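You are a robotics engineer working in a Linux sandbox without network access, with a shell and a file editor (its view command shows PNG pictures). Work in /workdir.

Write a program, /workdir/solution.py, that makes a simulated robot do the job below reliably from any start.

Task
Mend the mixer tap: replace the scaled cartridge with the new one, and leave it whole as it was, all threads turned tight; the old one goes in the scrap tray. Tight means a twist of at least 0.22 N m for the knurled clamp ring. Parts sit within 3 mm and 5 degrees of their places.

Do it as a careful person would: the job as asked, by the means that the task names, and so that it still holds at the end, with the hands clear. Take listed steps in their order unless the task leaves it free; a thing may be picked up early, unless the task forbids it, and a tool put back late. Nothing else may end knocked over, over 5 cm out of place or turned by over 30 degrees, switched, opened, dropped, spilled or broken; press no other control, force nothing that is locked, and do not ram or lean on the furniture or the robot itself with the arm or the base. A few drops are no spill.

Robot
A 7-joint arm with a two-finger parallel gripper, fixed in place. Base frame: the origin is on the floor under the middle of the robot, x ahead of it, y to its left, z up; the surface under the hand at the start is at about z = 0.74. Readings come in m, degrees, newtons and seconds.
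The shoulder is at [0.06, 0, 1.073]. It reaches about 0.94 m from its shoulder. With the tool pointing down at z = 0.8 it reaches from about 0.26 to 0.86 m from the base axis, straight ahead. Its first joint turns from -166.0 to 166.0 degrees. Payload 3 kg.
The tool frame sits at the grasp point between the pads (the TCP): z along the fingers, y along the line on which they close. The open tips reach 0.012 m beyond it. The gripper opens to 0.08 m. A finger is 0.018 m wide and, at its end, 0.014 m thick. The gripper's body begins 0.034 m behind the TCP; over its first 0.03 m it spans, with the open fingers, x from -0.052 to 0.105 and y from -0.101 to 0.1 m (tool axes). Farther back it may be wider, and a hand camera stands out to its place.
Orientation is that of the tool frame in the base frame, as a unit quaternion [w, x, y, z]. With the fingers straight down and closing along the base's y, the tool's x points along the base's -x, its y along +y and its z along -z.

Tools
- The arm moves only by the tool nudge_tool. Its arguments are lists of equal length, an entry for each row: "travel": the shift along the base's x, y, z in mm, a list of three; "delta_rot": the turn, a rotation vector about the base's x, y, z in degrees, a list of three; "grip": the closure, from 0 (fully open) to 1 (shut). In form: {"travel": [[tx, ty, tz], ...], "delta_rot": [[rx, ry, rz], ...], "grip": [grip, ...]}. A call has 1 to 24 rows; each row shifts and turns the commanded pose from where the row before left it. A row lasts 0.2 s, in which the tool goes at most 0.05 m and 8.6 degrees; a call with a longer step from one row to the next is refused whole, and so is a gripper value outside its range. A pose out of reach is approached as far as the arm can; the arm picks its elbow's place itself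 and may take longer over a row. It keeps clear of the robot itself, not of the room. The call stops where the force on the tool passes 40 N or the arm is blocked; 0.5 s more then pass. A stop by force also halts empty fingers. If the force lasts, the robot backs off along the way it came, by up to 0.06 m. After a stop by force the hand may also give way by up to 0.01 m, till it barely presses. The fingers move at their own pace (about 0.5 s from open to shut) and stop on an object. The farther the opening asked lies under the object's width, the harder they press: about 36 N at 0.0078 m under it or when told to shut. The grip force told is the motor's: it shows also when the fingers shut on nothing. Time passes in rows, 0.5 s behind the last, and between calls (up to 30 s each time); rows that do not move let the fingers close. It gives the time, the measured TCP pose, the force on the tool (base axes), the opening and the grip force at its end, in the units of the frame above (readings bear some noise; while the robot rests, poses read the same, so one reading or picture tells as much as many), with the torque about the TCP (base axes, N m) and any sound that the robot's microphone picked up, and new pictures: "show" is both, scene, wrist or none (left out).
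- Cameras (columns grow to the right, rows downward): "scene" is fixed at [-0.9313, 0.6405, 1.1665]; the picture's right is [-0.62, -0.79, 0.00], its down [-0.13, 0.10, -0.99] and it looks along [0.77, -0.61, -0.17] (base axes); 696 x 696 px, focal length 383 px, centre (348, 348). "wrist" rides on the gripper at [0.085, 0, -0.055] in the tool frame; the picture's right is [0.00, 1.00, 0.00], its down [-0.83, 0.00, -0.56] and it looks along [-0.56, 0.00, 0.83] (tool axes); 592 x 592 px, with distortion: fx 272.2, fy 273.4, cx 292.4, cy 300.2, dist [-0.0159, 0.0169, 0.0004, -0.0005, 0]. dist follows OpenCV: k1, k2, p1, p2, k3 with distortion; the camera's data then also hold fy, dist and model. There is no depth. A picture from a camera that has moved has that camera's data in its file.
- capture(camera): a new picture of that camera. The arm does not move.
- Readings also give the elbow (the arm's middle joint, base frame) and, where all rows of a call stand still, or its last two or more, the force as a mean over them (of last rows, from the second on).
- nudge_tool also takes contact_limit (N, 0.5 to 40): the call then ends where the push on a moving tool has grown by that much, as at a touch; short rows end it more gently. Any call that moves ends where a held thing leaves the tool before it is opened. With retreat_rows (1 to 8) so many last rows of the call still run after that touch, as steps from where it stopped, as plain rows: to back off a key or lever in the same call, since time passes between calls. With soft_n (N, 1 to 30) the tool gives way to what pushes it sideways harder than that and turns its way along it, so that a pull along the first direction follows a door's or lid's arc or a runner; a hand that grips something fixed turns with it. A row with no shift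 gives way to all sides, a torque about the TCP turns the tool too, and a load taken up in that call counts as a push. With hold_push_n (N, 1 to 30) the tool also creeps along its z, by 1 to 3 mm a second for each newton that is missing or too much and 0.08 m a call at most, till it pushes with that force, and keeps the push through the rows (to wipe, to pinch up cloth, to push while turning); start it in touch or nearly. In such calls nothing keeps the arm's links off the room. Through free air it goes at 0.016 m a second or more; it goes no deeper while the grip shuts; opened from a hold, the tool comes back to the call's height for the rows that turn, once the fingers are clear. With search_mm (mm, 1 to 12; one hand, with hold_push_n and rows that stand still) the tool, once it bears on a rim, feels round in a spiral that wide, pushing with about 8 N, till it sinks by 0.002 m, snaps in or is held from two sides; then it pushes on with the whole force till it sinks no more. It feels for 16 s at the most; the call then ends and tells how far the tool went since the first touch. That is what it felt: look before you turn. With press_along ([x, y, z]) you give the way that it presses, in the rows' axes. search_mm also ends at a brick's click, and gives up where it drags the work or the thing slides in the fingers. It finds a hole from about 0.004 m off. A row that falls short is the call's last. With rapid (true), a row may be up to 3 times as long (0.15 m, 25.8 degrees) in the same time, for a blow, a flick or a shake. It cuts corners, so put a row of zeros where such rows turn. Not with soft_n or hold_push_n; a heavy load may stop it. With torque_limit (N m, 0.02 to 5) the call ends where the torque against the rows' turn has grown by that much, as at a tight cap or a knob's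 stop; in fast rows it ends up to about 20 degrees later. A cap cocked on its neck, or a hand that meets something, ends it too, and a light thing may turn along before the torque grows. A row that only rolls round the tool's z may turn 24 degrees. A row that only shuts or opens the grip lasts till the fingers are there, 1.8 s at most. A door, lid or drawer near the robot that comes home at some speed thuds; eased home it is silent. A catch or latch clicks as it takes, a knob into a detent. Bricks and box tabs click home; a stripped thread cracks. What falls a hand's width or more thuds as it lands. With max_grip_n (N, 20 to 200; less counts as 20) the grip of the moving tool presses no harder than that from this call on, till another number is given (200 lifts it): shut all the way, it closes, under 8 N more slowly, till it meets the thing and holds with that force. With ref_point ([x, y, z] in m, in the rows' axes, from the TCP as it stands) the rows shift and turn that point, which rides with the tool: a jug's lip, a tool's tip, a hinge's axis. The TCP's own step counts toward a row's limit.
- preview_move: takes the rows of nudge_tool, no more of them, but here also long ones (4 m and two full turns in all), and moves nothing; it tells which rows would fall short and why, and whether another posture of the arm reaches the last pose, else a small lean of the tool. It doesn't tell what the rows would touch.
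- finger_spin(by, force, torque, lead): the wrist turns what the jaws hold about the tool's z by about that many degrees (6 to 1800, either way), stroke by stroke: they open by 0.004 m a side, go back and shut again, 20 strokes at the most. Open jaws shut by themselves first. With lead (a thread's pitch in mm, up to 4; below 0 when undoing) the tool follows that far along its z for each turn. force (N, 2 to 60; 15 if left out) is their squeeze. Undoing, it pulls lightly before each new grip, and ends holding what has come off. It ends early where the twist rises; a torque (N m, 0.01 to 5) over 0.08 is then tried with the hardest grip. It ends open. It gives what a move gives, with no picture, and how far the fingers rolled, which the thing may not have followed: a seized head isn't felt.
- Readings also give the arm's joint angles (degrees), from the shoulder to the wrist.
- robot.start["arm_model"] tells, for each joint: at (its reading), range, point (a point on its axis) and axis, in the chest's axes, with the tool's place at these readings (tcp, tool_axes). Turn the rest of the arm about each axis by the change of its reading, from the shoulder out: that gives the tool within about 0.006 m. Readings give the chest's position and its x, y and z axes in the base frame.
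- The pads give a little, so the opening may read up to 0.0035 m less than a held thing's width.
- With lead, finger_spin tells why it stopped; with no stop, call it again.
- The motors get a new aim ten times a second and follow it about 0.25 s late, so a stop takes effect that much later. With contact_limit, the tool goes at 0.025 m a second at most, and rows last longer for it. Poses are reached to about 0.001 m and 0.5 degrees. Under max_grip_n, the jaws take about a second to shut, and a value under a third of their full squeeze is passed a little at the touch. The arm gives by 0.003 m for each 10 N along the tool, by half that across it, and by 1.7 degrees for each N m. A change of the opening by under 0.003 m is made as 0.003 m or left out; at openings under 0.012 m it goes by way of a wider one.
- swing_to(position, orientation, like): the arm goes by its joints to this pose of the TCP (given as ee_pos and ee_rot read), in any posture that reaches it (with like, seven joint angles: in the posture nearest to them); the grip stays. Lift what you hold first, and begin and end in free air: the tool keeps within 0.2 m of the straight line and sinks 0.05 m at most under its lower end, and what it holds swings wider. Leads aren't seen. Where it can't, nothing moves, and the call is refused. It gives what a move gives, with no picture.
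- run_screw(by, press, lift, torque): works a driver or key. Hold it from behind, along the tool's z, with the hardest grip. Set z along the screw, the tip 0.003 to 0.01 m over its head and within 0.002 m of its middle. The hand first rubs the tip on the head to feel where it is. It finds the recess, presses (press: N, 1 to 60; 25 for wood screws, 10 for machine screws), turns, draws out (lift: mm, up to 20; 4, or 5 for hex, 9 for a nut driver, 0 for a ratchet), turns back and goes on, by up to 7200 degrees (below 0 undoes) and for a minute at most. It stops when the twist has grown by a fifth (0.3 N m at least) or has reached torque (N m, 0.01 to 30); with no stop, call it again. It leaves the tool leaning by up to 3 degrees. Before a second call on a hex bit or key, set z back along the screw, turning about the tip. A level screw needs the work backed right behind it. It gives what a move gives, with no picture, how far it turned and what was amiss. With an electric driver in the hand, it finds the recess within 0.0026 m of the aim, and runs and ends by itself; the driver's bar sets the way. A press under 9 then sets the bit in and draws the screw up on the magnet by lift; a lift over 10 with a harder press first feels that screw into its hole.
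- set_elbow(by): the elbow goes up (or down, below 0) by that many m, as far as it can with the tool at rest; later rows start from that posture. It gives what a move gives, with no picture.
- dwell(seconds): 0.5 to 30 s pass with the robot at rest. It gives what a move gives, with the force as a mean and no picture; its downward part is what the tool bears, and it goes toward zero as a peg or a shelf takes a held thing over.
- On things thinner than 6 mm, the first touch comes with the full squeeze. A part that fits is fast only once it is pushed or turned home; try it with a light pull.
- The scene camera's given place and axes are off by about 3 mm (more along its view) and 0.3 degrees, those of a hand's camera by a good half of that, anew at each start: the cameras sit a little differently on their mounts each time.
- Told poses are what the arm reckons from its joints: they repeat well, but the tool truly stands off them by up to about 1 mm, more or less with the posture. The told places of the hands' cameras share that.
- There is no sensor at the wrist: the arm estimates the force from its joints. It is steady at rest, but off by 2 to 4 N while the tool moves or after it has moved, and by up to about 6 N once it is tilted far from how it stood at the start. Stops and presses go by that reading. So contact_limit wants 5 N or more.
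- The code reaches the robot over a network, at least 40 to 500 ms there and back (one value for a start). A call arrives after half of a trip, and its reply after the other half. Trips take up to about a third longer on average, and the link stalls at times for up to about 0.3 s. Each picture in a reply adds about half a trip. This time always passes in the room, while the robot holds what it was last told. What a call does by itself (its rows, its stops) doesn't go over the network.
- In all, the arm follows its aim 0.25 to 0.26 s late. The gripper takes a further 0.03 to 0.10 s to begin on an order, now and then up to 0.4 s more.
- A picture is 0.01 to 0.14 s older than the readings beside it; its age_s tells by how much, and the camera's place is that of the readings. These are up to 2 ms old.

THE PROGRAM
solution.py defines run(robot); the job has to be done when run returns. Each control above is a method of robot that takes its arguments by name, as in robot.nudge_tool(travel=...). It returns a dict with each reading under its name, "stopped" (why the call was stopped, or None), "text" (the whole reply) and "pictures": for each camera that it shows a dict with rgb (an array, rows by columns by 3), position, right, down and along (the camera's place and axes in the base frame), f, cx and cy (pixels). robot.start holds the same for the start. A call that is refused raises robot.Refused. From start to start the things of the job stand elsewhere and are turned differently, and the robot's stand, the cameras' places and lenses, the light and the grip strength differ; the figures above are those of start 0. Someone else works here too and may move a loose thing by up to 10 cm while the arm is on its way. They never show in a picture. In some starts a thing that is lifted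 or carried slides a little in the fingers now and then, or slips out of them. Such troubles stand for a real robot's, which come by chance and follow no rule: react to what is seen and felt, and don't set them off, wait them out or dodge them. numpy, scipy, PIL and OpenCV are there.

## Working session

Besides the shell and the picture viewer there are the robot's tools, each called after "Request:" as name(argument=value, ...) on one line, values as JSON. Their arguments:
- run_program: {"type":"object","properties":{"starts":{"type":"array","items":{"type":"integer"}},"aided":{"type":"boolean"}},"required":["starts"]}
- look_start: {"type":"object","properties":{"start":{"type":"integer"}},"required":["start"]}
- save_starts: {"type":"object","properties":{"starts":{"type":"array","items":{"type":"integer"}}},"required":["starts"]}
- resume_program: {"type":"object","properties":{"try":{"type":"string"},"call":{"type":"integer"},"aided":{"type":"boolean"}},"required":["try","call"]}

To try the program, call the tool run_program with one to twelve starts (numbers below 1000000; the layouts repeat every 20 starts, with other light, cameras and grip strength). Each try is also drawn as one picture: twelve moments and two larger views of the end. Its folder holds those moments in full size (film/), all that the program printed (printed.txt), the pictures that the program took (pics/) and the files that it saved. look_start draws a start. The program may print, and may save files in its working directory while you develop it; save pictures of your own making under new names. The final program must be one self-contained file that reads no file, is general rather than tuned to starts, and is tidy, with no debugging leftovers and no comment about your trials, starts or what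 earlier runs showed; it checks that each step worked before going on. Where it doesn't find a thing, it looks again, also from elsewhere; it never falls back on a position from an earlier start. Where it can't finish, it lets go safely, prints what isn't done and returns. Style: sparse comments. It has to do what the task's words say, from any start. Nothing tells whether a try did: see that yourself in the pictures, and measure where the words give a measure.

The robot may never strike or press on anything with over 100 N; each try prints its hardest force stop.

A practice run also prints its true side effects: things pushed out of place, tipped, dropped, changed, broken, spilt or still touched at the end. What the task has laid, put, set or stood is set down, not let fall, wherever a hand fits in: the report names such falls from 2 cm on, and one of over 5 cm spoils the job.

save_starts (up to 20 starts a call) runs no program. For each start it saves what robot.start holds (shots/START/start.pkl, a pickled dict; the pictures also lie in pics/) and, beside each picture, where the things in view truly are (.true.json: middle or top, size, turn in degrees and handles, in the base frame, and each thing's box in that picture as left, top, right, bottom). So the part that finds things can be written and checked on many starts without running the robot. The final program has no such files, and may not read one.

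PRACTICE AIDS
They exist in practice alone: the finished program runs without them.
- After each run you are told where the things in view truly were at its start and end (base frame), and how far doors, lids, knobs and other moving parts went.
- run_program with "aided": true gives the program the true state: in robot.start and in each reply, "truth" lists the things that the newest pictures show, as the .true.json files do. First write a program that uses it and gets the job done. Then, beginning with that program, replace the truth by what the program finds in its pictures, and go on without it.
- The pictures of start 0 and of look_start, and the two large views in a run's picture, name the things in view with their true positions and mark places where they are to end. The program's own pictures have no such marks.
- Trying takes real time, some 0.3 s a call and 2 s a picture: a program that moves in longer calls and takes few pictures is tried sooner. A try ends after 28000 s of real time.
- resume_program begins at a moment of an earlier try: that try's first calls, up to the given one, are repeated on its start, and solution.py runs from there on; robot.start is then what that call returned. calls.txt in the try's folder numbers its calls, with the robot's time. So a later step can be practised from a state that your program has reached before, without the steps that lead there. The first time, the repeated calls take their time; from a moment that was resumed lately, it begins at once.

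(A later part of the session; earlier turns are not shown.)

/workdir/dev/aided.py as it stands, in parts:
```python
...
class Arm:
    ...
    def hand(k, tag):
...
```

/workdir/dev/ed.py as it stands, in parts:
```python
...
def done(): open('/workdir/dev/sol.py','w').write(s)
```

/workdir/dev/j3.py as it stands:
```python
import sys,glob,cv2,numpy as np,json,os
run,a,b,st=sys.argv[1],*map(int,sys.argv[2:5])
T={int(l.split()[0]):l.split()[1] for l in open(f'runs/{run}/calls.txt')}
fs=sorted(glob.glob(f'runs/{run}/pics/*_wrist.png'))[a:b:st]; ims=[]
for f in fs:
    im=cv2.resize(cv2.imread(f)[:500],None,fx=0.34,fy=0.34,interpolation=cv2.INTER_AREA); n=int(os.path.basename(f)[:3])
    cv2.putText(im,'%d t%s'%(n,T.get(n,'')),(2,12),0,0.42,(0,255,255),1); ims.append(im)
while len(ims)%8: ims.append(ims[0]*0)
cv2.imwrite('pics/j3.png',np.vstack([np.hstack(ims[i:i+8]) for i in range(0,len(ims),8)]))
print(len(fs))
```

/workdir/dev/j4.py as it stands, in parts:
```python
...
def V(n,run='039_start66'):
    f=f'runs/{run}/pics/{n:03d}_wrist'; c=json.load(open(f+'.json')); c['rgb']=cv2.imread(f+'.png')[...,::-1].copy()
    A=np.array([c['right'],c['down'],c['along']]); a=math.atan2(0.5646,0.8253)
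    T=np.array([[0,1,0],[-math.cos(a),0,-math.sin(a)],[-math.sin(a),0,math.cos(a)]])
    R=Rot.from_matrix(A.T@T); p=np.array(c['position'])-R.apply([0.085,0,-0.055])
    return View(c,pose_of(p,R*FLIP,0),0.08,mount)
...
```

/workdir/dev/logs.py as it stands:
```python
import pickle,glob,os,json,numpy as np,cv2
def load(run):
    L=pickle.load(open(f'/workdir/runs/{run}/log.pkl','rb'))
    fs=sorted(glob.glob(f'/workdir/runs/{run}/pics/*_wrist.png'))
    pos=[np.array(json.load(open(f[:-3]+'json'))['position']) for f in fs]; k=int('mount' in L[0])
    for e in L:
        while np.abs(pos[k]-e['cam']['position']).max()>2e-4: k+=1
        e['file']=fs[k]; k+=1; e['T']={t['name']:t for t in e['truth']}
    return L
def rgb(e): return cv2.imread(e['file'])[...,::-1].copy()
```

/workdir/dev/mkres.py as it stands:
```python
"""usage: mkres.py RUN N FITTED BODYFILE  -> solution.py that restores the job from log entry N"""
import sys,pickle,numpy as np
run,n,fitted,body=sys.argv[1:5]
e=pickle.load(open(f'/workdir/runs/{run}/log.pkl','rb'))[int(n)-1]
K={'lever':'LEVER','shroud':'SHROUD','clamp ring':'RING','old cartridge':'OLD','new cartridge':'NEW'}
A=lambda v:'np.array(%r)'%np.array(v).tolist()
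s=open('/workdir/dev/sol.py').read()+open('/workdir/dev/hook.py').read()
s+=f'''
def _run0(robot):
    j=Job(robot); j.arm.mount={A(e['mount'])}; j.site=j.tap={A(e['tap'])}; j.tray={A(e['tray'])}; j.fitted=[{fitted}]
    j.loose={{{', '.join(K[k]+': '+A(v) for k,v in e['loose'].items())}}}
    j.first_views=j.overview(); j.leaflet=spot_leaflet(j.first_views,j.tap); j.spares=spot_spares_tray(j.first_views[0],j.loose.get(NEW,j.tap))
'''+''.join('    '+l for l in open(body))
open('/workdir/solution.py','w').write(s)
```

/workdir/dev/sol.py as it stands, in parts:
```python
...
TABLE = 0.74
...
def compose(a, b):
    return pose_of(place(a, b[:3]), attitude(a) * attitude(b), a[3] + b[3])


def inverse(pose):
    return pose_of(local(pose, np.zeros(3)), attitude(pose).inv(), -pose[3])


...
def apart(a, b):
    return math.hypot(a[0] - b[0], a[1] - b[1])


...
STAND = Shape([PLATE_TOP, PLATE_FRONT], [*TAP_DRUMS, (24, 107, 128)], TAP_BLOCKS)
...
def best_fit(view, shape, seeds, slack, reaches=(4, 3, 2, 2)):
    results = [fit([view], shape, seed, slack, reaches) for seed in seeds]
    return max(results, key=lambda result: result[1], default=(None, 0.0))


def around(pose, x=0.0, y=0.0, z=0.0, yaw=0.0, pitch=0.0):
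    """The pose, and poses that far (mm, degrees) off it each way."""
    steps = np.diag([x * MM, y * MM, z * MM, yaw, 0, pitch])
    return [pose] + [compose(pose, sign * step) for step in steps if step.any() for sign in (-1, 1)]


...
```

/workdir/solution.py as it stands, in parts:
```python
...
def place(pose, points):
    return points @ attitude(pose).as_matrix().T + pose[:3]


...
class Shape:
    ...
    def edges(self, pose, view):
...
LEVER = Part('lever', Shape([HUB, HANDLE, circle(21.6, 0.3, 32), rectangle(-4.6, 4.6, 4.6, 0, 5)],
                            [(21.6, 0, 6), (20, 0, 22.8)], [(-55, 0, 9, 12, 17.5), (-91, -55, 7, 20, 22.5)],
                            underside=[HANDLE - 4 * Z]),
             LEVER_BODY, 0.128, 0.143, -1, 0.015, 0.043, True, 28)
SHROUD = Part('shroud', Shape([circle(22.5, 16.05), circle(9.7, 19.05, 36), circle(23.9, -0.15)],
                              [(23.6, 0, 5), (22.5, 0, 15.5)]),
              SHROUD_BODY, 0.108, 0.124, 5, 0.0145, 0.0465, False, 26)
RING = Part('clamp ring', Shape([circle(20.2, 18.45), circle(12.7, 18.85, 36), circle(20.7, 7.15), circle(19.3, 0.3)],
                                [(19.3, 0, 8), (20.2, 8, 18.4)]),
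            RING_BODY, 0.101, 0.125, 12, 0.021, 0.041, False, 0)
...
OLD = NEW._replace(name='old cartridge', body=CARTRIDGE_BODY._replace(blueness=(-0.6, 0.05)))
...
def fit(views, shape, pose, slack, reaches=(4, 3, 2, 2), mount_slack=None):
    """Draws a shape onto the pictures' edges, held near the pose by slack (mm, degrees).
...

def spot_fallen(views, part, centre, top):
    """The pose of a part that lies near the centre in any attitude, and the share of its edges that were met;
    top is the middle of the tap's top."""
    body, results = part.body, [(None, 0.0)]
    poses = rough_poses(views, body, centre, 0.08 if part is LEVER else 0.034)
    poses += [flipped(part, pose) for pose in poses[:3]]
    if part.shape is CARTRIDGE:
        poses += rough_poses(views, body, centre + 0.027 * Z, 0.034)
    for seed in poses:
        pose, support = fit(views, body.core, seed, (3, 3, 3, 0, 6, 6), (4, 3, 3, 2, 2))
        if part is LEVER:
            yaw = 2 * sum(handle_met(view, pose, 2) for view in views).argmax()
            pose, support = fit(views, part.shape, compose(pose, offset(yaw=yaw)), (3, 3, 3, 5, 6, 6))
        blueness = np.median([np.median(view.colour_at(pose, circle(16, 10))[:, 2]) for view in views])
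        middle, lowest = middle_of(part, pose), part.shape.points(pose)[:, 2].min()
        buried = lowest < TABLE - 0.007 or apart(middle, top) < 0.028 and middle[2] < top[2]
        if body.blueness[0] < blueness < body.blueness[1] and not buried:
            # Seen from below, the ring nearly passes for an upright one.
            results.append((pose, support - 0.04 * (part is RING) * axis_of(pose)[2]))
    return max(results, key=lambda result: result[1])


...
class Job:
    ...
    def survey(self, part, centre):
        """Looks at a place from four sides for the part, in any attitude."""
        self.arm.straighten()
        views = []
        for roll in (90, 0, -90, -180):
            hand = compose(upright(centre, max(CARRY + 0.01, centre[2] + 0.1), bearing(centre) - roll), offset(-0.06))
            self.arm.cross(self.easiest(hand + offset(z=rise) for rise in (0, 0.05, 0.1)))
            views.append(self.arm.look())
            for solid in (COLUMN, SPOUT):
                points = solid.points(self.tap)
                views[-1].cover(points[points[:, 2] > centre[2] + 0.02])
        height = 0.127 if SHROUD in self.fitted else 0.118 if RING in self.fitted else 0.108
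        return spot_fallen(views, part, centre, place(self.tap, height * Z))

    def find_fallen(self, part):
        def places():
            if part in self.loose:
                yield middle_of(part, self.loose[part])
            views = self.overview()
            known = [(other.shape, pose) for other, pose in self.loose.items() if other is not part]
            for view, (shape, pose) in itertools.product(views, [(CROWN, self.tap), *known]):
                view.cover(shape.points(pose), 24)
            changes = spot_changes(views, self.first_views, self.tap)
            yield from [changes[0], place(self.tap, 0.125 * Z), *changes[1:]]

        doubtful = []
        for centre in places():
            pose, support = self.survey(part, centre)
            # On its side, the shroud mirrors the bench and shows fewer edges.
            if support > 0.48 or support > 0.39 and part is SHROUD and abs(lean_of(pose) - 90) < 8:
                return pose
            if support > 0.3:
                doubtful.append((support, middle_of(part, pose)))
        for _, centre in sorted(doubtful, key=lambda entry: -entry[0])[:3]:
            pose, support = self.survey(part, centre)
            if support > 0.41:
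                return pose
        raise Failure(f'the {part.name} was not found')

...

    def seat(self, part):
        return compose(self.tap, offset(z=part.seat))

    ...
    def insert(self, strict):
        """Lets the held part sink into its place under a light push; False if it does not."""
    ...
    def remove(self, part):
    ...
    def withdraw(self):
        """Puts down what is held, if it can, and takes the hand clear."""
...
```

```bash
cd /workdir && cat > /tmp/e.py <<'E'
import sys; sys.path.insert(0,'dev'); from ed import *
rep('''def spot_fallen(views, part, centre, top):''','''def least_met(views, shape, pose):
    """The share of the shape's edges that is met in the view that bears it out least."""
    return min((fit([view], shape, pose, np.zeros(6), (2,))[1] for view in views
                if len(shape.edges(pose, view)) >= 25), default=0.0)


def spot_fallen(views, part, centre, top):''')
rep('''        if body.blueness[0] < blueness < body.blueness[1] and not buried:
''','''        if body.blueness[0] < blueness < body.blueness[1] and not buried:
            support = min(support, least_met(views, part.shape if part is LEVER else body.core, pose) + 0.18)
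''')
rep('''        height = 0.127 if SHROUD in self.fitted else 0.118 if RING in self.fitted else 0.108
        return spot_fallen(views, part, centre, place(self.tap, height * Z))
''','''        return spot_fallen(views, part, centre, self.top())
''')
rep('''    def seat(self, part):
''','''    def top(self):
        """The middle of the tap's top, as far as it is put together."""
        return place(self.tap, (0.127 if SHROUD in self.fitted else 0.118 if RING in self.fitted else 0.108) * Z)

    def seat(self, part):
''')
rep('''place(self.tap, 0.125 * Z), *changes[1:]]''','''self.top() + 0.015 * Z, *changes[1:]]''')
rep('''            if support > 0.3:
                doubtful''','''            if support > 0.25:
                doubtful''')
done()
E
python3 /tmp/e.py && cat > /tmp/body.py <<'E'
j.fitted = [OLD, RING, SHROUD, LEVER]
j.remove(LEVER)
print('loose', j.loose[LEVER])
j.remove(SHROUD)
j.withdraw()
E
python3 dev/mkres.py 040_start66 14 "" /tmp/body.py; tail -9 solution.py | cut -c1-300
```

```text
def _run0(robot):
    j=Job(robot); j.arm.mount=np.array([-0.00047159854680916267, -0.0015262852850681965, 0.0017713689519973164, 0.053309212203093884, -0.10712864784881164, -0.10628304725932762]); j.site=j.tap=np.array([0.6868298633608645, 0.1433074987684445, 0.7405086635460069, 45.29443986498004, 0.0, 0.0]); j.tray
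    j.loose={NEW: np.array([0.4181317138639868, 0.26483765985593355, 0.7433918277164682, 7.441457231281089, 0.0, 0.0])}
    j.first_views=j.overview(); j.leaflet=spot_leaflet(j.first_views,j.tap); j.spares=spot_spares_tray(j.first_views[0],j.loose.get(NEW,j.tap))
    j.fitted = [OLD, RING, SHROUD, LEVER]
    j.remove(LEVER)
    print('loose', j.loose[LEVER])
    j.remove(SHROUD)
    j.withdraw()
```

Request:
resume_program(try="039_start66", call=54, aided=true)

```text
start 66: the program ran to its end; ended at 300 s after 76 calls; force stops 0; side effects: none; picture: runs/041_start66/film.png
truly, at the start (base frame, m): new cartridge middle [0.419, 0.265, 0.778], turned 136.0 degrees; mixer shroud middle [0.687, 0.143, 0.858], turned -45.0 degrees; mixer lever middle [0.663, 0.118, 0.883], turned -45.0 degrees; scrap tray top [0.8, -0.061, 0.744], turned -48.0 degrees
truly, at the end (base frame, m): new cartridge middle [0.419, 0.265, 0.778], turned 136.0 degrees; knurled clamp ring middle [0.687, 0.143, 0.85], turned -45.0 degrees; mixer shroud middle [0.464, 0.097, 0.749], turned -106.0 degrees; mixer lever middle [0.548, 0.005, 0.755], turned -165.0 degrees; scaled cartridge middle [0.687, 0.142, 0.845], turned -45.0 degrees; scrap tray top [0.8, -0.061, 0.744], turned -48.0 degrees; spare parts tray middle [0.456, 0.27, 0.745], turned -71.0 degrees; mixer tap body middle [0.669, 0.124, 0.794], turned -45.0 degrees
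```

```bash
cd /workdir && cut -c1-210 runs/041_start66/printed.txt | head -50; python3 dev/j3.py 039_start60 12 76 1; cp pics/j3.png pics/j3a.png;  python3 dev/j3.py 039_start70 12 100 1
```

```text
 116.5 spot_leaflet [686.8 143.3 740.5 y45.3 0.0 0.0] -> [810.4 177.0 740.0 y55.1 0.0 0.0] sup 0.00 #2
 116.5 spot_spares_tray [418.1 264.8 743.4 y7.4 0.0 0.0] -> [456.2 267.1 740.0 y19.0 0.0 0.0] sup 0.80 #2
 116.5 remove lever
 120.7  free_spot lever -> [464.3 96.2 740.5 y-14.7 0.0 0.0] 
 123.6  on_tap lever -> None sup 0.13 #4 tap [686.5 143.3 740.5 y45.0 0.0 0.0]
 123.6  retrieve lever
 147.3   survey lever at [-15 -15  15] -> [-32 -69  16] lean 80 sup 0.16 #10 TRUE [-37  -1 117] tilt 66
 181.3   survey lever at [  0   0 142] -> [-21   0 148] lean 65 sup 0.63 #14 TRUE [-37  -1 117] tilt 66
 181.3   turn_over lever list0
 197.9    grasp_fallen lever [679.4 136.7 883.3 y47.4 48.3 -43.9] list0 -> ([667.6 123.7 896.3 y47.6 2.6 -2.0] 0.0430) 
 211.8    shut_on 0.0430 -> None w 0.0432 gf 39.8
 214.6    measure_fallen  -> None [17.4 0.2 -15.1 y-0.3 -0.5 -59.7]sup 0.77 #16 lean 63 TRUE [-39  -1 157] tilt 66
 214.6    take_fallen lever [667.6 123.7 896.3 y47.6 2.6 -2.0] 0.0430 -> None held [17.4 0.2 -15.1 y-0.3 -0.5 -59.7] #16
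 214.6    follow 244 245 245 245 229 227 202 177 166 162 156 151 145 138 132 107 82 67 59 57 55 44 far 185 turn -123
 225.4    measure_fallen  -> None [13.7 -0.0 -18.2 y-0.2 -0.3 -50.2]sup 0.77 #17 lean 8 TRUE [-191    6   33] tilt 5
 228.8    ! stopped in row 8: the force on the tool changed by as much as was aske None  [556.9 -27.5 767.0 y-75.0 46.7 12.5] [1.1, -0.8, 1.6]
 228.8    lay_down view -> None J [-26.5, 38.7, 11.3, 116.0, 38.4, 60.8, 29.3] hand [556.9 -27.5 767.0 y-75.0 46.7 12.5] lean 48 F [1.1, -0.8, 1.6] part lean 2 low 4.2
 234.5   turn_over  -> True 
 251.0   survey lever at [-210  -25   16] -> [-214  -29   11] lean 2 sup 0.69 #21 TRUE [-196    0   14] tilt 0
 251.0  retrieve  -> True 
loose [ 5.56010299e-01 -2.81847456e-02  7.39911914e-01  2.85723894e+02
  0.00000000e+00  0.00000000e+00]
 251.0 remove shroud
 271.6  free_spot shroud -> [463.8 97.2 740.5 y-15.0 0.0 0.0] 
 275.6  on_tap shroud -> [-0.0 -0.2 0.5 y0.0 0.0 -0.1] sup 0.77 #23 tap [686.5 143.0 740.5 y45.0 0.0 0.0]
 275.6  take_off shroud [-0.0 -0.2 0.5 y0.0 0.0 -0.1]
 279.9   ! None pop  [686.7 143.1 863.1 y45.2 -0.1 -0.3] [-0.8, -0.3, 1.1]
 279.9   shut_on 0.0465 -> None w 0.0465 gf 40.0
 283.1   measure_held view -> None [0.4 0.4 -15.0 y0.0 0.1 -0.1]sup 0.78 #24 w 0.0465
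 283.1  park [463.8 97.2 740.5 y-15.0 0.0 0.0]
 283.1   follow 178 174 174 174 155 132 123 114 105 96 87 78 69 60 51 51 far 228 turn -60
 287.5   measure_held view -> None [-0.4 0.8 -14.9 y-0.0 -0.0 -0.1]sup 0.82 #25 w 0.0465
 291.9   press 4 8 -> None F [-2.9, 1.1, 3.1] [-190.0 125.8 -0.4 y-60.4 -0.0 0.2]
 294.9   set_down [463.3 96.9 755.5 y-15.0 -0.0 0.1] 0.7405 -> [463.2 97.6 740.1 y-15.4 -0.1 0.1] 
 295.7   spot_part shroud [463.2 97.6 740.1 y-15.4 -0.1 0.1] 0.0600 -> [463.2 97.3 740.3 y0.0 0.0 0.0] sup 0.22 #26
 295.7 withdraw 
END t=300 pics=26
                                                                                                                                                                                                                  
64
88
```

View /workdir/pics/j3.png

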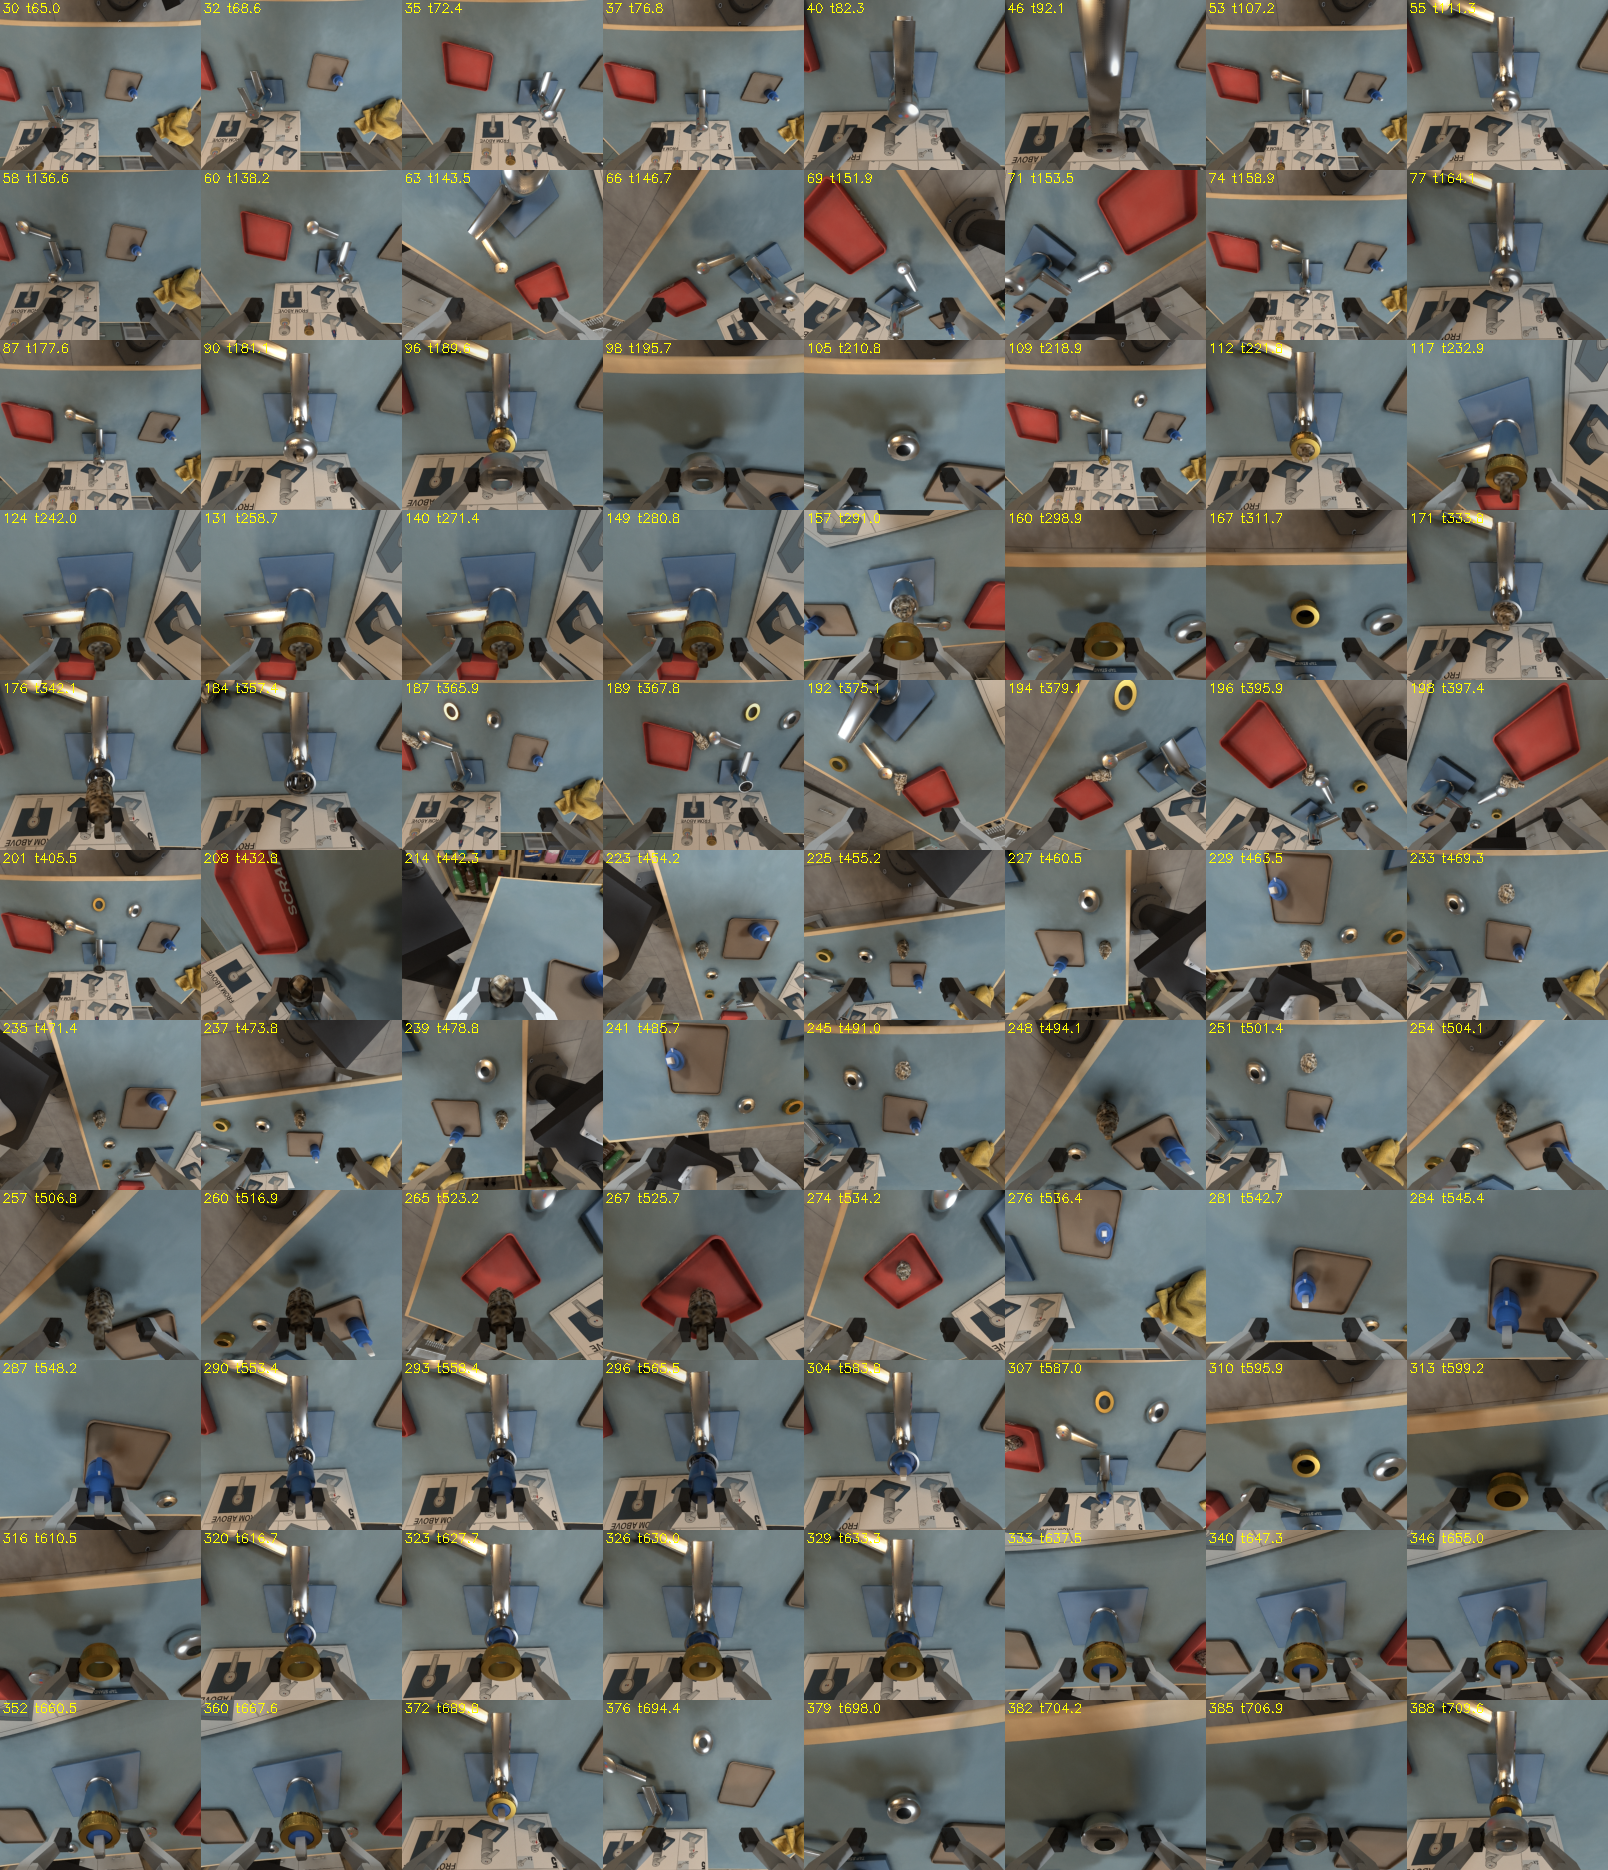

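```bash
cd /workdir && cat > dev/j7.py <<'E'
import j4
from j4 import *
E=load('040_start67')[13]; j4.mount=E['mount']; t0=t=E['tap']
T={int(l.split()[0]):l.split()[1] for l in open('runs/039_start67/calls.txt')}
for f in sorted(glob.glob('runs/039_start67/pics/*_wrist.png'))[10:]:
    n=int(os.path.basename(f)[:3]); v=V(n,'039_start67')
    if apart(v.hand,t)<0.02:
        p,s=best_fit(v,STAND,around(t,3,3,0,3),(3,3,0,2,0,0))
        if s>0.5: t=p; print(n,T.get(n),'z %.0f'%((v.hand[2]-TABLE)*1000),np.round(compose(inverse(t0),p)[:4]*[1e3,1e3,1e3,1],1),round(s,2))
E
python3 dev/j7.py; grep -h "is_tight" runs/03[2-9]*/printed.txt runs/04*/printed.txt | cut -c9-120
```

```text
34 82.0 z 190 [-0.1 -0.3  0.   0. ] 0.87
40 93.0 z 188 [-0.1  0.1  0.  -0.1] 0.64
60 130.6 z 169 [ 0.2 -0.4  0.   0.1] 0.84
66 141.8 z 179 [ 0.  -0.4  0.   0.1] 0.83
84 184.0 z 168 [-0.1 -0.4  0.   0. ] 0.89
89 193.1 z 123 [-0.3 -0.   0.   0.1] 0.87
96 208.6 z 123 [-0.6  0.   0.   0.1] 0.92
104 228.6 z 125 [-0.4  0.2  0.   0.2] 0.9
113 245.4 z 126 [-0.5 -0.   0.   0.1] 0.92
123 261.1 z 126 [-0.6 -0.1  0.   0.2] 0.89
131 275.2 z 188 [-1.3  0.3  0.  -0.1] 0.83
146 307.2 z 170 [-0.  -0.4  0.   0.1] 0.88
152 315.1 z 181 [-0.3 -0.1  0.   0.1] 0.86
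181 387.2 z 187 [-0.2 -0.3  0.   0.1] 0.83
184 391.1 z 178 [ 0.1 -0.3  0.   0.1] 0.85
188 396.3 z 166 [-0.3 -0.2  0.   0.1] 0.9
191 402.7 z 166 [ 0.  -0.3  0.   0. ] 0.87
194 413.2 z 167 [-0.  -0.5  0.   0. ] 0.87
203 432.2 z 170 [-0.1 -0.3  0.   0.1] 0.87
219 479.1 z 167 [-0.3 -0.5  0.   0.1] 0.89
223 489.0 z 160 [-0.3 -0.3  0.   0.1] 0.82
226 495.7 z 147 [-0.1 -0.3  0.   0.1] 0.88
229 500.1 z 148 [-0.1 -0.3  0.   0.1] 0.87
235 509.8 z 128 [-1.1 -0.3  0.   0. ] 0.82
241 520.8 z 122 [-1.2 -0.3  0.   0.1] 0.84
248 532.8 z 126 [-1.3 -0.5  0.   0.1] 0.81
255 545.4 z 126 [-1.3 -0.2  0.   0.1] 0.82
262 554.2 z 124 [-1.7 -0.4  0.  -0. ] 0.79
273 574.0 z 169 [-3.3 -2.1  0.  -2.6] 0.88
301 619.7 z 161 [-3.3 -2.1  0.  -2.6] 0.88
304 623.6 z 152 [-3.2 -2.2  0.  -2.7] 0.88
307 634.7 z 140 [-3.6 -2.3  0.  -2.6] 0.87
310 638.5 z 140 [-3.2 -2.3  0.  -2.7] 0.9
313 643.1 z 141 [-3.3 -2.4  0.  -2.7] 0.89
317 None z 140 [-3.5 -2.6  0.  -2.6] 0.88
324 None z 169 [-3.5 -2.4  0.  -2.6] 0.84
339 None z 179 [-3.5 -2.1  0.  -2.6] 0.66
342 None z 171 [-3.2 -2.4  0.  -2.7] 0.69
345 None z 159 [-3.2 -2.3  0.  -2.6] 0.7
348 None z 160 [-3.3 -2.2  0.  -2.6] 0.74
351 None z 159 [-3.4 -2.3  0.  -2.7] 0.73
359 None z 188 [-3.2 -2.1  0.  -2.7] 0.82
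 is_tight 0.0500 -> True [0.82, 0.48, 0.46, 0.26, 0.14, 0.06, 0.76, 0.57]
 is_tight -0.0600 -> True [0.62, 0.45, 0.33, 0.2, -0.13, -0.09, 0.73, 0.6]
 is_tight -0.0200 -> True [0.19, 0.06, 0.5, 0.63, 0.72, 0.77, 0.42, 0.42]
 is_tight 0.0700 -> False [0.06, -0.03, 0.18, 0.18, 0.19, 0.14, 0.01, -0.05]
 is_tight 0.0750 -> True [0.54, 0.62, 0.49, 0.28, 0.12, 0.01, 0.68, 0.47]
 is_tight 0.0000 -> True [0.04, 0.24, 0.59, 0.79, 0.76, 0.4, 0.19, 0.1]
 is_tight 0.1950 -> False [0.17, 0.18, 0.26, 0.16, 0.21, 0.17, 0.26, 0.25]
 is_tight 0.1800 -> True [0.34, 1.17, 0.91, 0.54, 0.57, 0.16, 0.26, 1.16]
 is_tight -0.0700 -> True [-0.11, 0.33, 0.65, 0.75, 0.71, 0.42, 0.31, 0.04]
 is_tight -0.0900 -> True [0.5, 0.3, 0.29, 0.26, 0.17, -0.19, 0.34, 0.49]
 is_tight -0.0100 -> True [0.6, 0.56, 0.41, 0.23, 0.17, 0.01, -0.17, 0.59]
 is_tight -0.0900 -> True [0.82, 0.82, 0.31, 0.51, 0.24, 0.04, 0.09, 0.73]
 is_tight 0.0500 -> False [0.11, 0.06, 0.07, 0.06, 0.0, 0.05, 0.05, 0.07]
 is_tight 0.0400 -> True [0.59, 0.57, 0.43, 0.25, 0.18, -0.11, 0.75, 0.64]
 is_tight 0.0800 -> True [0.15, 0.13, 0.33, 0.67, 0.56, 0.54, 0.52, 0.42]
 is_tight 0.0500 -> False [-0.17, -0.08, 0.12, 0.05, 0.14, 0.17, 0.15, -0.02]
 is_tight 0.0500 -> False [0.35, 0.56, 0.39, 0.41, 0.18, 0.01, -0.07, -0.04]
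 is_tight 0.0500 -> True [0.75, 0.45, 0.29, 0.36, 0.11, 0.21, 0.7]
 is_tight -0.0300 -> True [0.5, 0.57, 0.58]
 is_tight 0.0350 -> False [0.16, 0.1, 0.07, 0.06, 0.11, 0.07, 0.1, 0.02]
 is_tight 0.0200 -> True [0.29, 0.21, 0.16, 0.09, 0.38, 0.57, 0.58, 0.4]
 is_tight 0.2000 -> True [0.51, 0.4, 0.17, 0.3, 0.76, 0.83]
 is_tight -0.0800 -> True [0.17, -0.1, -0.07, 0.46, 0.74, 0.56]
 is_tight 0.0000 -> True [0.46, 0.12, 0.24, 0.08, 0.07, -0.01, 0.39, 0.39]
 is_tight 0.0600 -> True [0.85, 0.51, 0.49, 0.53, 0.27, 0.18, 0.22, 0.79]
 is_tight -0.2100 -> True [0.48, 0.47]
 is_tight 0.0600 -> False [0.06, 0.02, 0.27, 0.21, 0.16, 0.2, 0.03, 0.29]
 is_tight 0.0650 -> True [0.49, 0.27, 0.27, -0.03, 0.41, 0.68, 0.53, 0.41]
 is_tight -0.1400 -> True [0.39, 0.5, 0.4, 0.34, 0.13, 0.05, -0.15, 0.52]
 is_tight -0.0100 -> True [0.19, 0.67, 0.95]
 is_tight 0.0300 -> False [0.16, -0.07, -0.1, 0.05, 0.13, 0.0, -0.02, 0.02]
 is_tight 0.0650 -> True [0.78, 0.48, 0.44, 0.35, 0.35, 0.04, 0.38, 0.7]
 is_tight -0.0600 -> True [0.28, 0.67, 0.7]
 is_tight 0.0800 -> True [-0.03, 0.42, 0.53, 0.81, 0.55, 0.35, 0.37, 0.34]
 is_tight 0.0700 -> False [0.01, 0.12, 0.05, 0.06, 0.03, 0.15, 0.19, 0.15]
 is_tight 0.0300 -> True [0.14, 0.19, 0.44, 0.71, 0.67]
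 is_tight 0.0800 -> True [0.55, 0.53, 0.28, 0.32, 0.22, 0.06, -0.11, 0.5]
 is_tight -0.2000 -> True [0.61, 0.69]
 is_tight -0.0500 -> True [0.55, 0.59]
 is_tight 0.0700 -> True [0.48, 0.64, 0.49, 0.29, 0.3, 0.17, 0.04, 0.27]
 is_tight 0.2200 -> True [0.79, 0.48, 0.14, 0.64, 0.87]
 is_tight -0.0500 -> True [0.5, 0.65, 0.51]
 is_tight 0.0700 -> True [0.22, 0.89, 0.93]
```

```bash
cd /workdir && cat dev/x4.py dev/build4.sh; cp dev/sol.py dev/sol_v4b.py; sh dev/build4.sh 0.35 7 && tail -3 solution.py
```

```text
# drops parts on purpose, somewhere along their real way
_P, _SALT = 0.5, 0
_rng = [None]; _seen = set(); _count = [None]; _fitting = set()
_carry0 = Job.carry
def _carry(self, part, held):
    if _rng[0] is None: _rng[0] = np.random.default_rng(_SALT + int(abs(self.arm.robot.start['ee_pos'][1]) * 1e5))
    rng = _rng[0]; key = part.name, part.name in _fitting
    _count[0] = None
    if key not in _seen and rng.random() < _P:
        _count[0] = float(rng.uniform(0.12, 0.42) if key[1] else rng.uniform(0.0, 0.3))
    _seen.add(key)
    return _carry0(self, part, held)
Job.carry = _carry
_rows0 = Arm.rows
def _rows(self, travel, turns, **options):
    j = _job[0]
    if j and j.part is not None and _count[0] is not None and not options:
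        d = np.cumsum(np.linalg.norm(np.array(travel), axis=1))
        if d[-1] > _count[0]:
            k = int(np.argmax(d > _count[0])); n = min(k + 3, len(d), 24); _count[0] = None; k = min(k, n - 1)
            self.grip = 0.0
            self.note(self.robot.nudge_tool(travel=(np.array(travel[:n]) / MM).tolist(), delta_rot=np.array(turns[:n]).tolist(), grip=[1.0] * k + [0.0] * (n - k)))
            _p('DROP', j.part.name, np.round(local(j.tap, self.pose[:3]) * 1000)); raise Lost
        _count[0] -= d[-1]
    return _rows0(self, travel, turns, **options)
Arm.rows = _rows
_install0 = Job.install
def _install(self, part):
    _fitting.add(part.name); return _install0(self, part)
Job.install = _install
_retrieve0 = Job.retrieve
def _retrieve(self, part, **k):
    _count[0] = None; return _retrieve0(self, part, **k)
Job.retrieve = _retrieve
cd /workdir; cat dev/sol.py dev/hook.py dev/x4.py | sed "s/^_P, _SALT = .*/_P, _SALT = $1, $2/" > solution.py; python3 -c "import solution"
def _retrieve(self, part, **k):
    _count[0] = None; return _retrieve0(self, part, **k)
Job.retrieve = _retrieve
```

Request:
run_program(starts=[60,61,62,63,64,65,66,67,68,69,70,71], aided=true)

```text
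start 60: the program ran to its end; ended at 1160 s after 520 calls; force stops 0; side effects: none; picture: runs/042_start60/film.png
truly, at the start (base frame, m): new cartridge middle [0.387, 0.384, 0.774], turned 45.0 degrees; mixer shroud middle [0.652, 0.32, 0.858], turned -45.0 degrees; mixer lever middle [0.627, 0.295, 0.883], turned -45.0 degrees; scrap tray top [0.807, 0.099, 0.744], turned -54.0 degrees
truly, at the end (base frame, m): mixer shroud middle [0.651, 0.318, 0.858], turned 112.0 degrees; mixer lever middle [0.626, 0.294, 0.883], turned -47.0 degrees; scaled cartridge middle [0.783, 0.096, 0.778], turned -86.0 degrees; scrap tray top [0.807, 0.099, 0.744], turned -54.0 degrees; mixer tap body middle [0.632, 0.299, 0.794], turned -47.0 degrees; mixer tap leaflet middle [0.782, 0.511, 0.873], turned -61.0 degrees; spare parts tray middle [0.479, 0.482, 0.745], turned -42.0 degrees; scrap tray middle [0.807, 0.099, 0.755], turned -54.0 degrees

start 61: the program ran to its end; ended at 774 s after 387 calls; force stops 0; side effects: none; picture: runs/042_start61/film.png
truly, at the start (base frame, m): new cartridge middle [0.057, 0.608, 0.778], turned -30.0 degrees; mixer shroud middle [0.285, 0.687, 0.858], turned 0.0 degrees; mixer lever middle [0.285, 0.652, 0.883], turned 0.0 degrees; scrap tray top [0.506, 0.678, 0.744], turned -25.0 degrees; mixer tap body middle [0.285, 0.661, 0.794], turned 0.0 degrees
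truly, at the end (base frame, m): mixer shroud middle [0.285, 0.687, 0.858], turned 9.0 degrees; mixer lever middle [0.285, 0.652, 0.883], turned 0.0 degrees; scaled cartridge middle [0.495, 0.656, 0.778], turned -32.0 degrees; scrap tray top [0.506, 0.678, 0.744], turned -25.0 degrees; mixer tap body middle [0.285, 0.66, 0.794], turned 0.0 degrees; mixer tap leaflet middle [0.248, 0.914, 0.873], turned 8.0 degrees; scrap tray middle [0.506, 0.678, 0.755], turned -25.0 degrees; spare parts tray middle [0.024, 0.606, 0.745], turned -11.0 degrees

start 62: the program ran to its end; ended at 801 s after 449 calls; force stops 0; side effects: none; picture: runs/042_start62/film.png
truly, at the start (base frame, m): new cartridge middle [0.434, 0.491, 0.778], turned -156.0 degrees; mixer shroud middle [0.617, 0.355, 0.858], turned -45.0 degrees; mixer lever middle [0.592, 0.33, 0.883], turned -45.0 degrees; scrap tray top [0.777, 0.141, 0.744], turned -14.0 degrees
truly, at the end (base frame, m): mixer shroud middle [0.617, 0.355, 0.858], turned -47.0 degrees; mixer lever middle [0.592, 0.33, 0.883], turned -45.0 degrees; scaled cartridge middle [0.753, 0.133, 0.778], turned -80.0 degrees; scrap tray top [0.777, 0.141, 0.744], turned -14.0 degrees; mixer tap body middle [0.598, 0.336, 0.794], turned -45.0 degrees; mixer tap leaflet middle [0.746, 0.551, 0.873], turned -55.0 degrees; spare parts tray middle [0.407, 0.497, 0.745], turned -64.0 degrees; scrap tray middle [0.777, 0.141, 0.755], turned -14.0 degrees

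start 63: the program ran to its end; ended at 679 s after 363 calls; force stops 0; side effects: none; picture: runs/042_start63/film.png
truly, at the start (base frame, m): new cartridge middle [0.435, 0.377, 0.778], turned 116.0 degrees; mixer shroud middle [0.652, 0.249, 0.858], turned -45.0 degrees; mixer lever middle [0.627, 0.224, 0.883], turned -45.0 degrees; scrap tray top [0.8, 0.04, 0.744], turned -21.0 degrees; spare parts tray middle [0.422, 0.347, 0.745], turned -70.0 degrees
truly, at the end (base frame, m): mixer shroud middle [0.653, 0.249, 0.858], turned -40.0 degrees; mixer lever middle [0.628, 0.224, 0.883], turned -45.0 degrees; scaled cartridge middle [0.776, 0.037, 0.778], turned -87.0 degrees; scrap tray top [0.801, 0.04, 0.744], turned -21.0 degrees; mixer tap body middle [0.634, 0.23, 0.794], turned -45.0 degrees; mixer tap leaflet middle [0.857, 0.376, 0.873], turned -47.0 degrees; scrap tray middle [0.801, 0.04, 0.755], turned -21.0 degrees; spare parts tray middle [0.422, 0.347, 0.745], turned -70.0 degrees

start 64: the program ran to its end; ended at 1311 s after 577 calls; force stops 0; side effects: none; picture: runs/042_start64/film.png
truly, at the start (base frame, m): new cartridge middle [0.025, 0.396, 0.774], turned 131.0 degrees; mixer shroud middle [0.335, 0.537, 0.858], turned 0.0 degrees; mixer lever middle [0.335, 0.502, 0.883], turned 0.0 degrees; scrap tray top [0.582, 0.482, 0.744], turned -28.0 degrees; spare parts tray middle [0.073, 0.506, 0.745], turned 17.0 degrees; mixer tap body middle [0.335, 0.51, 0.794], turned 0.0 degrees
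truly, at the end (base frame, m): mixer shroud middle [0.335, 0.537, 0.858], turned 0.0 degrees; mixer lever middle [0.335, 0.502, 0.883], turned 0.0 degrees; scaled cartridge middle [0.568, 0.464, 0.778], turned 15.0 degrees; scrap tray top [0.582, 0.482, 0.744], turned -28.0 degrees; mixer tap body middle [0.335, 0.51, 0.794], turned 0.0 degrees; mixer tap leaflet middle [0.39, 0.749, 0.873], turned 6.0 degrees; scrap tray middle [0.582, 0.482, 0.755], turned -28.0 degrees; spare parts tray middle [0.073, 0.506, 0.745], turned 17.0 degrees

start 65: the program ran to its end; ended at 399 s after 191 calls; force stops 0; side effects: none; picture: runs/042_start65/film.png
truly, at the start (base frame, m): new cartridge middle [0.363, -0.316, 0.778], turned 166.0 degrees; mixer shroud middle [0.214, -0.617, 0.858], turned -135.0 degrees; mixer lever middle [0.189, -0.592, 0.883], turned -135.0 degrees; scrap tray top [0.004, -0.722, 0.744], turned -110.0 degrees
truly, at the end (base frame, m): new cartridge middle [0.363, -0.316, 0.778], turned 166.0 degrees; knurled clamp ring middle [-0.112, -0.642, 0.75], turned -8.0 degrees; mixer lever middle [0.176, -0.36, 0.755], turned 165.0 degrees; scaled cartridge middle [0.023, -0.532, 0.757], turned 147.0 degrees; scrap tray top [0.004, -0.722, 0.744], turned -110.0 degrees; mixer tap body middle [0.195, -0.598, 0.794], turned -135.0 degrees; scrap tray middle [0.004, -0.722, 0.755], turned -110.0 degrees

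start 66: the program ran to its end; ended at 889 s after 475 calls; force stops 0; side effects: none; picture: runs/042_start66/film.png
truly, at the start (base frame, m): new cartridge middle [0.419, 0.265, 0.778], turned 136.0 degrees; mixer shroud middle [0.687, 0.143, 0.858], turned -45.0 degrees; mixer lever middle [0.663, 0.118, 0.883], turned -45.0 degrees; scrap tray top [0.8, -0.061, 0.744], turned -48.0 degrees
truly, at the end (base frame, m): mixer shroud middle [0.687, 0.143, 0.858], turned -42.0 degrees; mixer lever middle [0.662, 0.118, 0.883], turned -45.0 degrees; scaled cartridge middle [0.776, -0.061, 0.778], turned -86.0 degrees; scrap tray top [0.8, -0.061, 0.744], turned -47.0 degrees; mixer tap body middle [0.668, 0.124, 0.794], turned -45.0 degrees; mixer tap leaflet middle [0.867, 0.251, 0.873], turned -35.0 degrees; scrap tray middle [0.8, -0.061, 0.755], turned -47.0 degrees; spare parts tray middle [0.456, 0.27, 0.745], turned -71.0 degrees

start 67: the program ran to its end; ended at 1121 s after 476 calls; force stops 0; side effects: bt old was dropped, not set down; picture: runs/042_start67/film.png
truly, at the start (base frame, m): new cartridge middle [0.305, 0.477, 0.774], turned 35.0 degrees; mixer shroud middle [0.617, 0.284, 0.858], turned -45.0 degrees; mixer lever middle [0.592, 0.26, 0.883], turned -45.0 degrees; scrap tray top [0.715, 0.028, 0.744], turned -61.0 degrees
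truly, at the end (base frame, m): mixer shroud middle [0.616, 0.281, 0.858], turned -162.0 degrees; mixer lever middle [0.59, 0.257, 0.883], turned -47.0 degrees; scaled cartridge middle [0.696, 0.026, 0.778], turned 74.0 degrees; scrap tray top [0.716, 0.028, 0.744], turned -61.0 degrees; mixer tap body middle [0.596, 0.263, 0.794], turned -47.0 degrees; mixer tap leaflet middle [0.782, 0.445, 0.873], turned -61.0 degrees; spare parts tray middle [0.396, 0.4, 0.745], turned -43.0 degrees; scrap tray middle [0.716, 0.028, 0.755], turned -61.0 degrees

start 68: the program ran to its end; ended at 1365 s after 660 calls; force stops 0; side effects: none; picture: runs/042_start68/film.png
truly, at the start (base frame, m): new cartridge middle [0.419, 0.322, 0.778], turned -156.0 degrees; mixer shroud middle [0.652, 0.178, 0.858], turned -45.0 degrees; mixer lever middle [0.627, 0.153, 0.883], turned -45.0 degrees; scrap tray top [0.786, -0.058, 0.744], turned -21.0 degrees
truly, at the end (base frame, m): mixer shroud middle [0.652, 0.178, 0.858], turned -12.0 degrees; mixer lever middle [0.627, 0.153, 0.883], turned -45.0 degrees; scaled cartridge middle [0.756, -0.056, 0.778], turned -94.0 degrees; scrap tray top [0.786, -0.058, 0.744], turned -21.0 degrees; mixer tap body middle [0.633, 0.159, 0.794], turned -45.0 degrees; mixer tap leaflet middle [0.818, 0.342, 0.873], turned -36.0 degrees; spare parts tray middle [0.458, 0.344, 0.745], turned -35.0 degrees; scrap tray middle [0.786, -0.058, 0.755], turned -21.0 degrees

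start 69: the program ran to its end; ended at 74 s after 31 calls; force stops 0; side effects: none; picture: runs/042_start69/film.png
truly, at the start (base frame, m): new cartridge middle [0.434, 0.371, 0.774], turned -65.0 degrees; mixer shroud middle [0.758, 0.214, 0.858], turned -45.0 degrees; mixer lever middle [0.733, 0.189, 0.883], turned -45.0 degrees; scrap tray top [0.937, 0.015, 0.744], turned -42.0 degrees; spare parts tray middle [0.548, 0.312, 0.745], turned -30.0 degrees; mixer tap body middle [0.739, 0.195, 0.794], turned -45.0 degrees
truly, at the end (base frame, m): new cartridge middle [0.434, 0.371, 0.774], turned -65.0 degrees; mixer shroud middle [0.758, 0.214, 0.858], turned -45.0 degrees; mixer lever middle [0.733, 0.189, 0.883], turned -45.0 degrees; scrap tray top [0.937, 0.015, 0.744], turned -42.0 degrees

start 70: the program ran to its end; ended at 628 s after 369 calls; force stops 0; side effects: none; picture: runs/042_start70/film.png
truly, at the start (base frame, m): new cartridge middle [0.404, 0.336, 0.778], turned 136.0 degrees; mixer shroud middle [0.652, 0.178, 0.858], turned -45.0 degrees; mixer lever middle [0.627, 0.153, 0.883], turned -45.0 degrees; scrap tray top [0.771, -0.085, 0.744], turned -58.0 degrees
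truly, at the end (base frame, m): mixer shroud middle [0.652, 0.178, 0.858], turned -42.0 degrees; mixer lever middle [0.626, 0.154, 0.883], turned -47.0 degrees; scaled cartridge middle [0.747, -0.083, 0.778], turned -90.0 degrees; scrap tray top [0.771, -0.085, 0.744], turned -58.0 degrees; mixer tap body middle [0.633, 0.159, 0.794], turned -45.0 degrees; mixer tap leaflet middle [0.844, 0.283, 0.873], turned -43.0 degrees; spare parts tray middle [0.421, 0.299, 0.745], turned -54.0 degrees; scrap tray middle [0.771, -0.085, 0.755], turned -58.0 degrees

start 71: the program ran to its end; ended at 756 s after 438 calls; force stops 0; side effects: none; picture: runs/042_start71/film.png
truly, at the start (base frame, m): new cartridge middle [0.445, 0.293, 0.778], turned -40.0 degrees; mixer shroud middle [0.652, 0.178, 0.858], turned -45.0 degrees; mixer lever middle [0.627, 0.153, 0.883], turned -45.0 degrees; scrap tray top [0.81, -0.054, 0.744], turned -18.0 degrees
truly, at the end (base frame, m): mixer shroud middle [0.652, 0.178, 0.858], turned -160.0 degrees; mixer lever middle [0.627, 0.154, 0.883], turned -45.0 degrees; scaled cartridge middle [0.788, -0.054, 0.778], turned -15.0 degrees; scrap tray top [0.81, -0.054, 0.744], turned -18.0 degrees; mixer tap body middle [0.633, 0.16, 0.794], turned -45.0 degrees; mixer tap leaflet middle [0.797, 0.345, 0.873], turned -48.0 degrees; spare parts tray middle [0.424, 0.26, 0.745], turned -53.0 degrees; scrap tray middle [0.81, -0.054, 0.755], turned -18.0 degrees
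```

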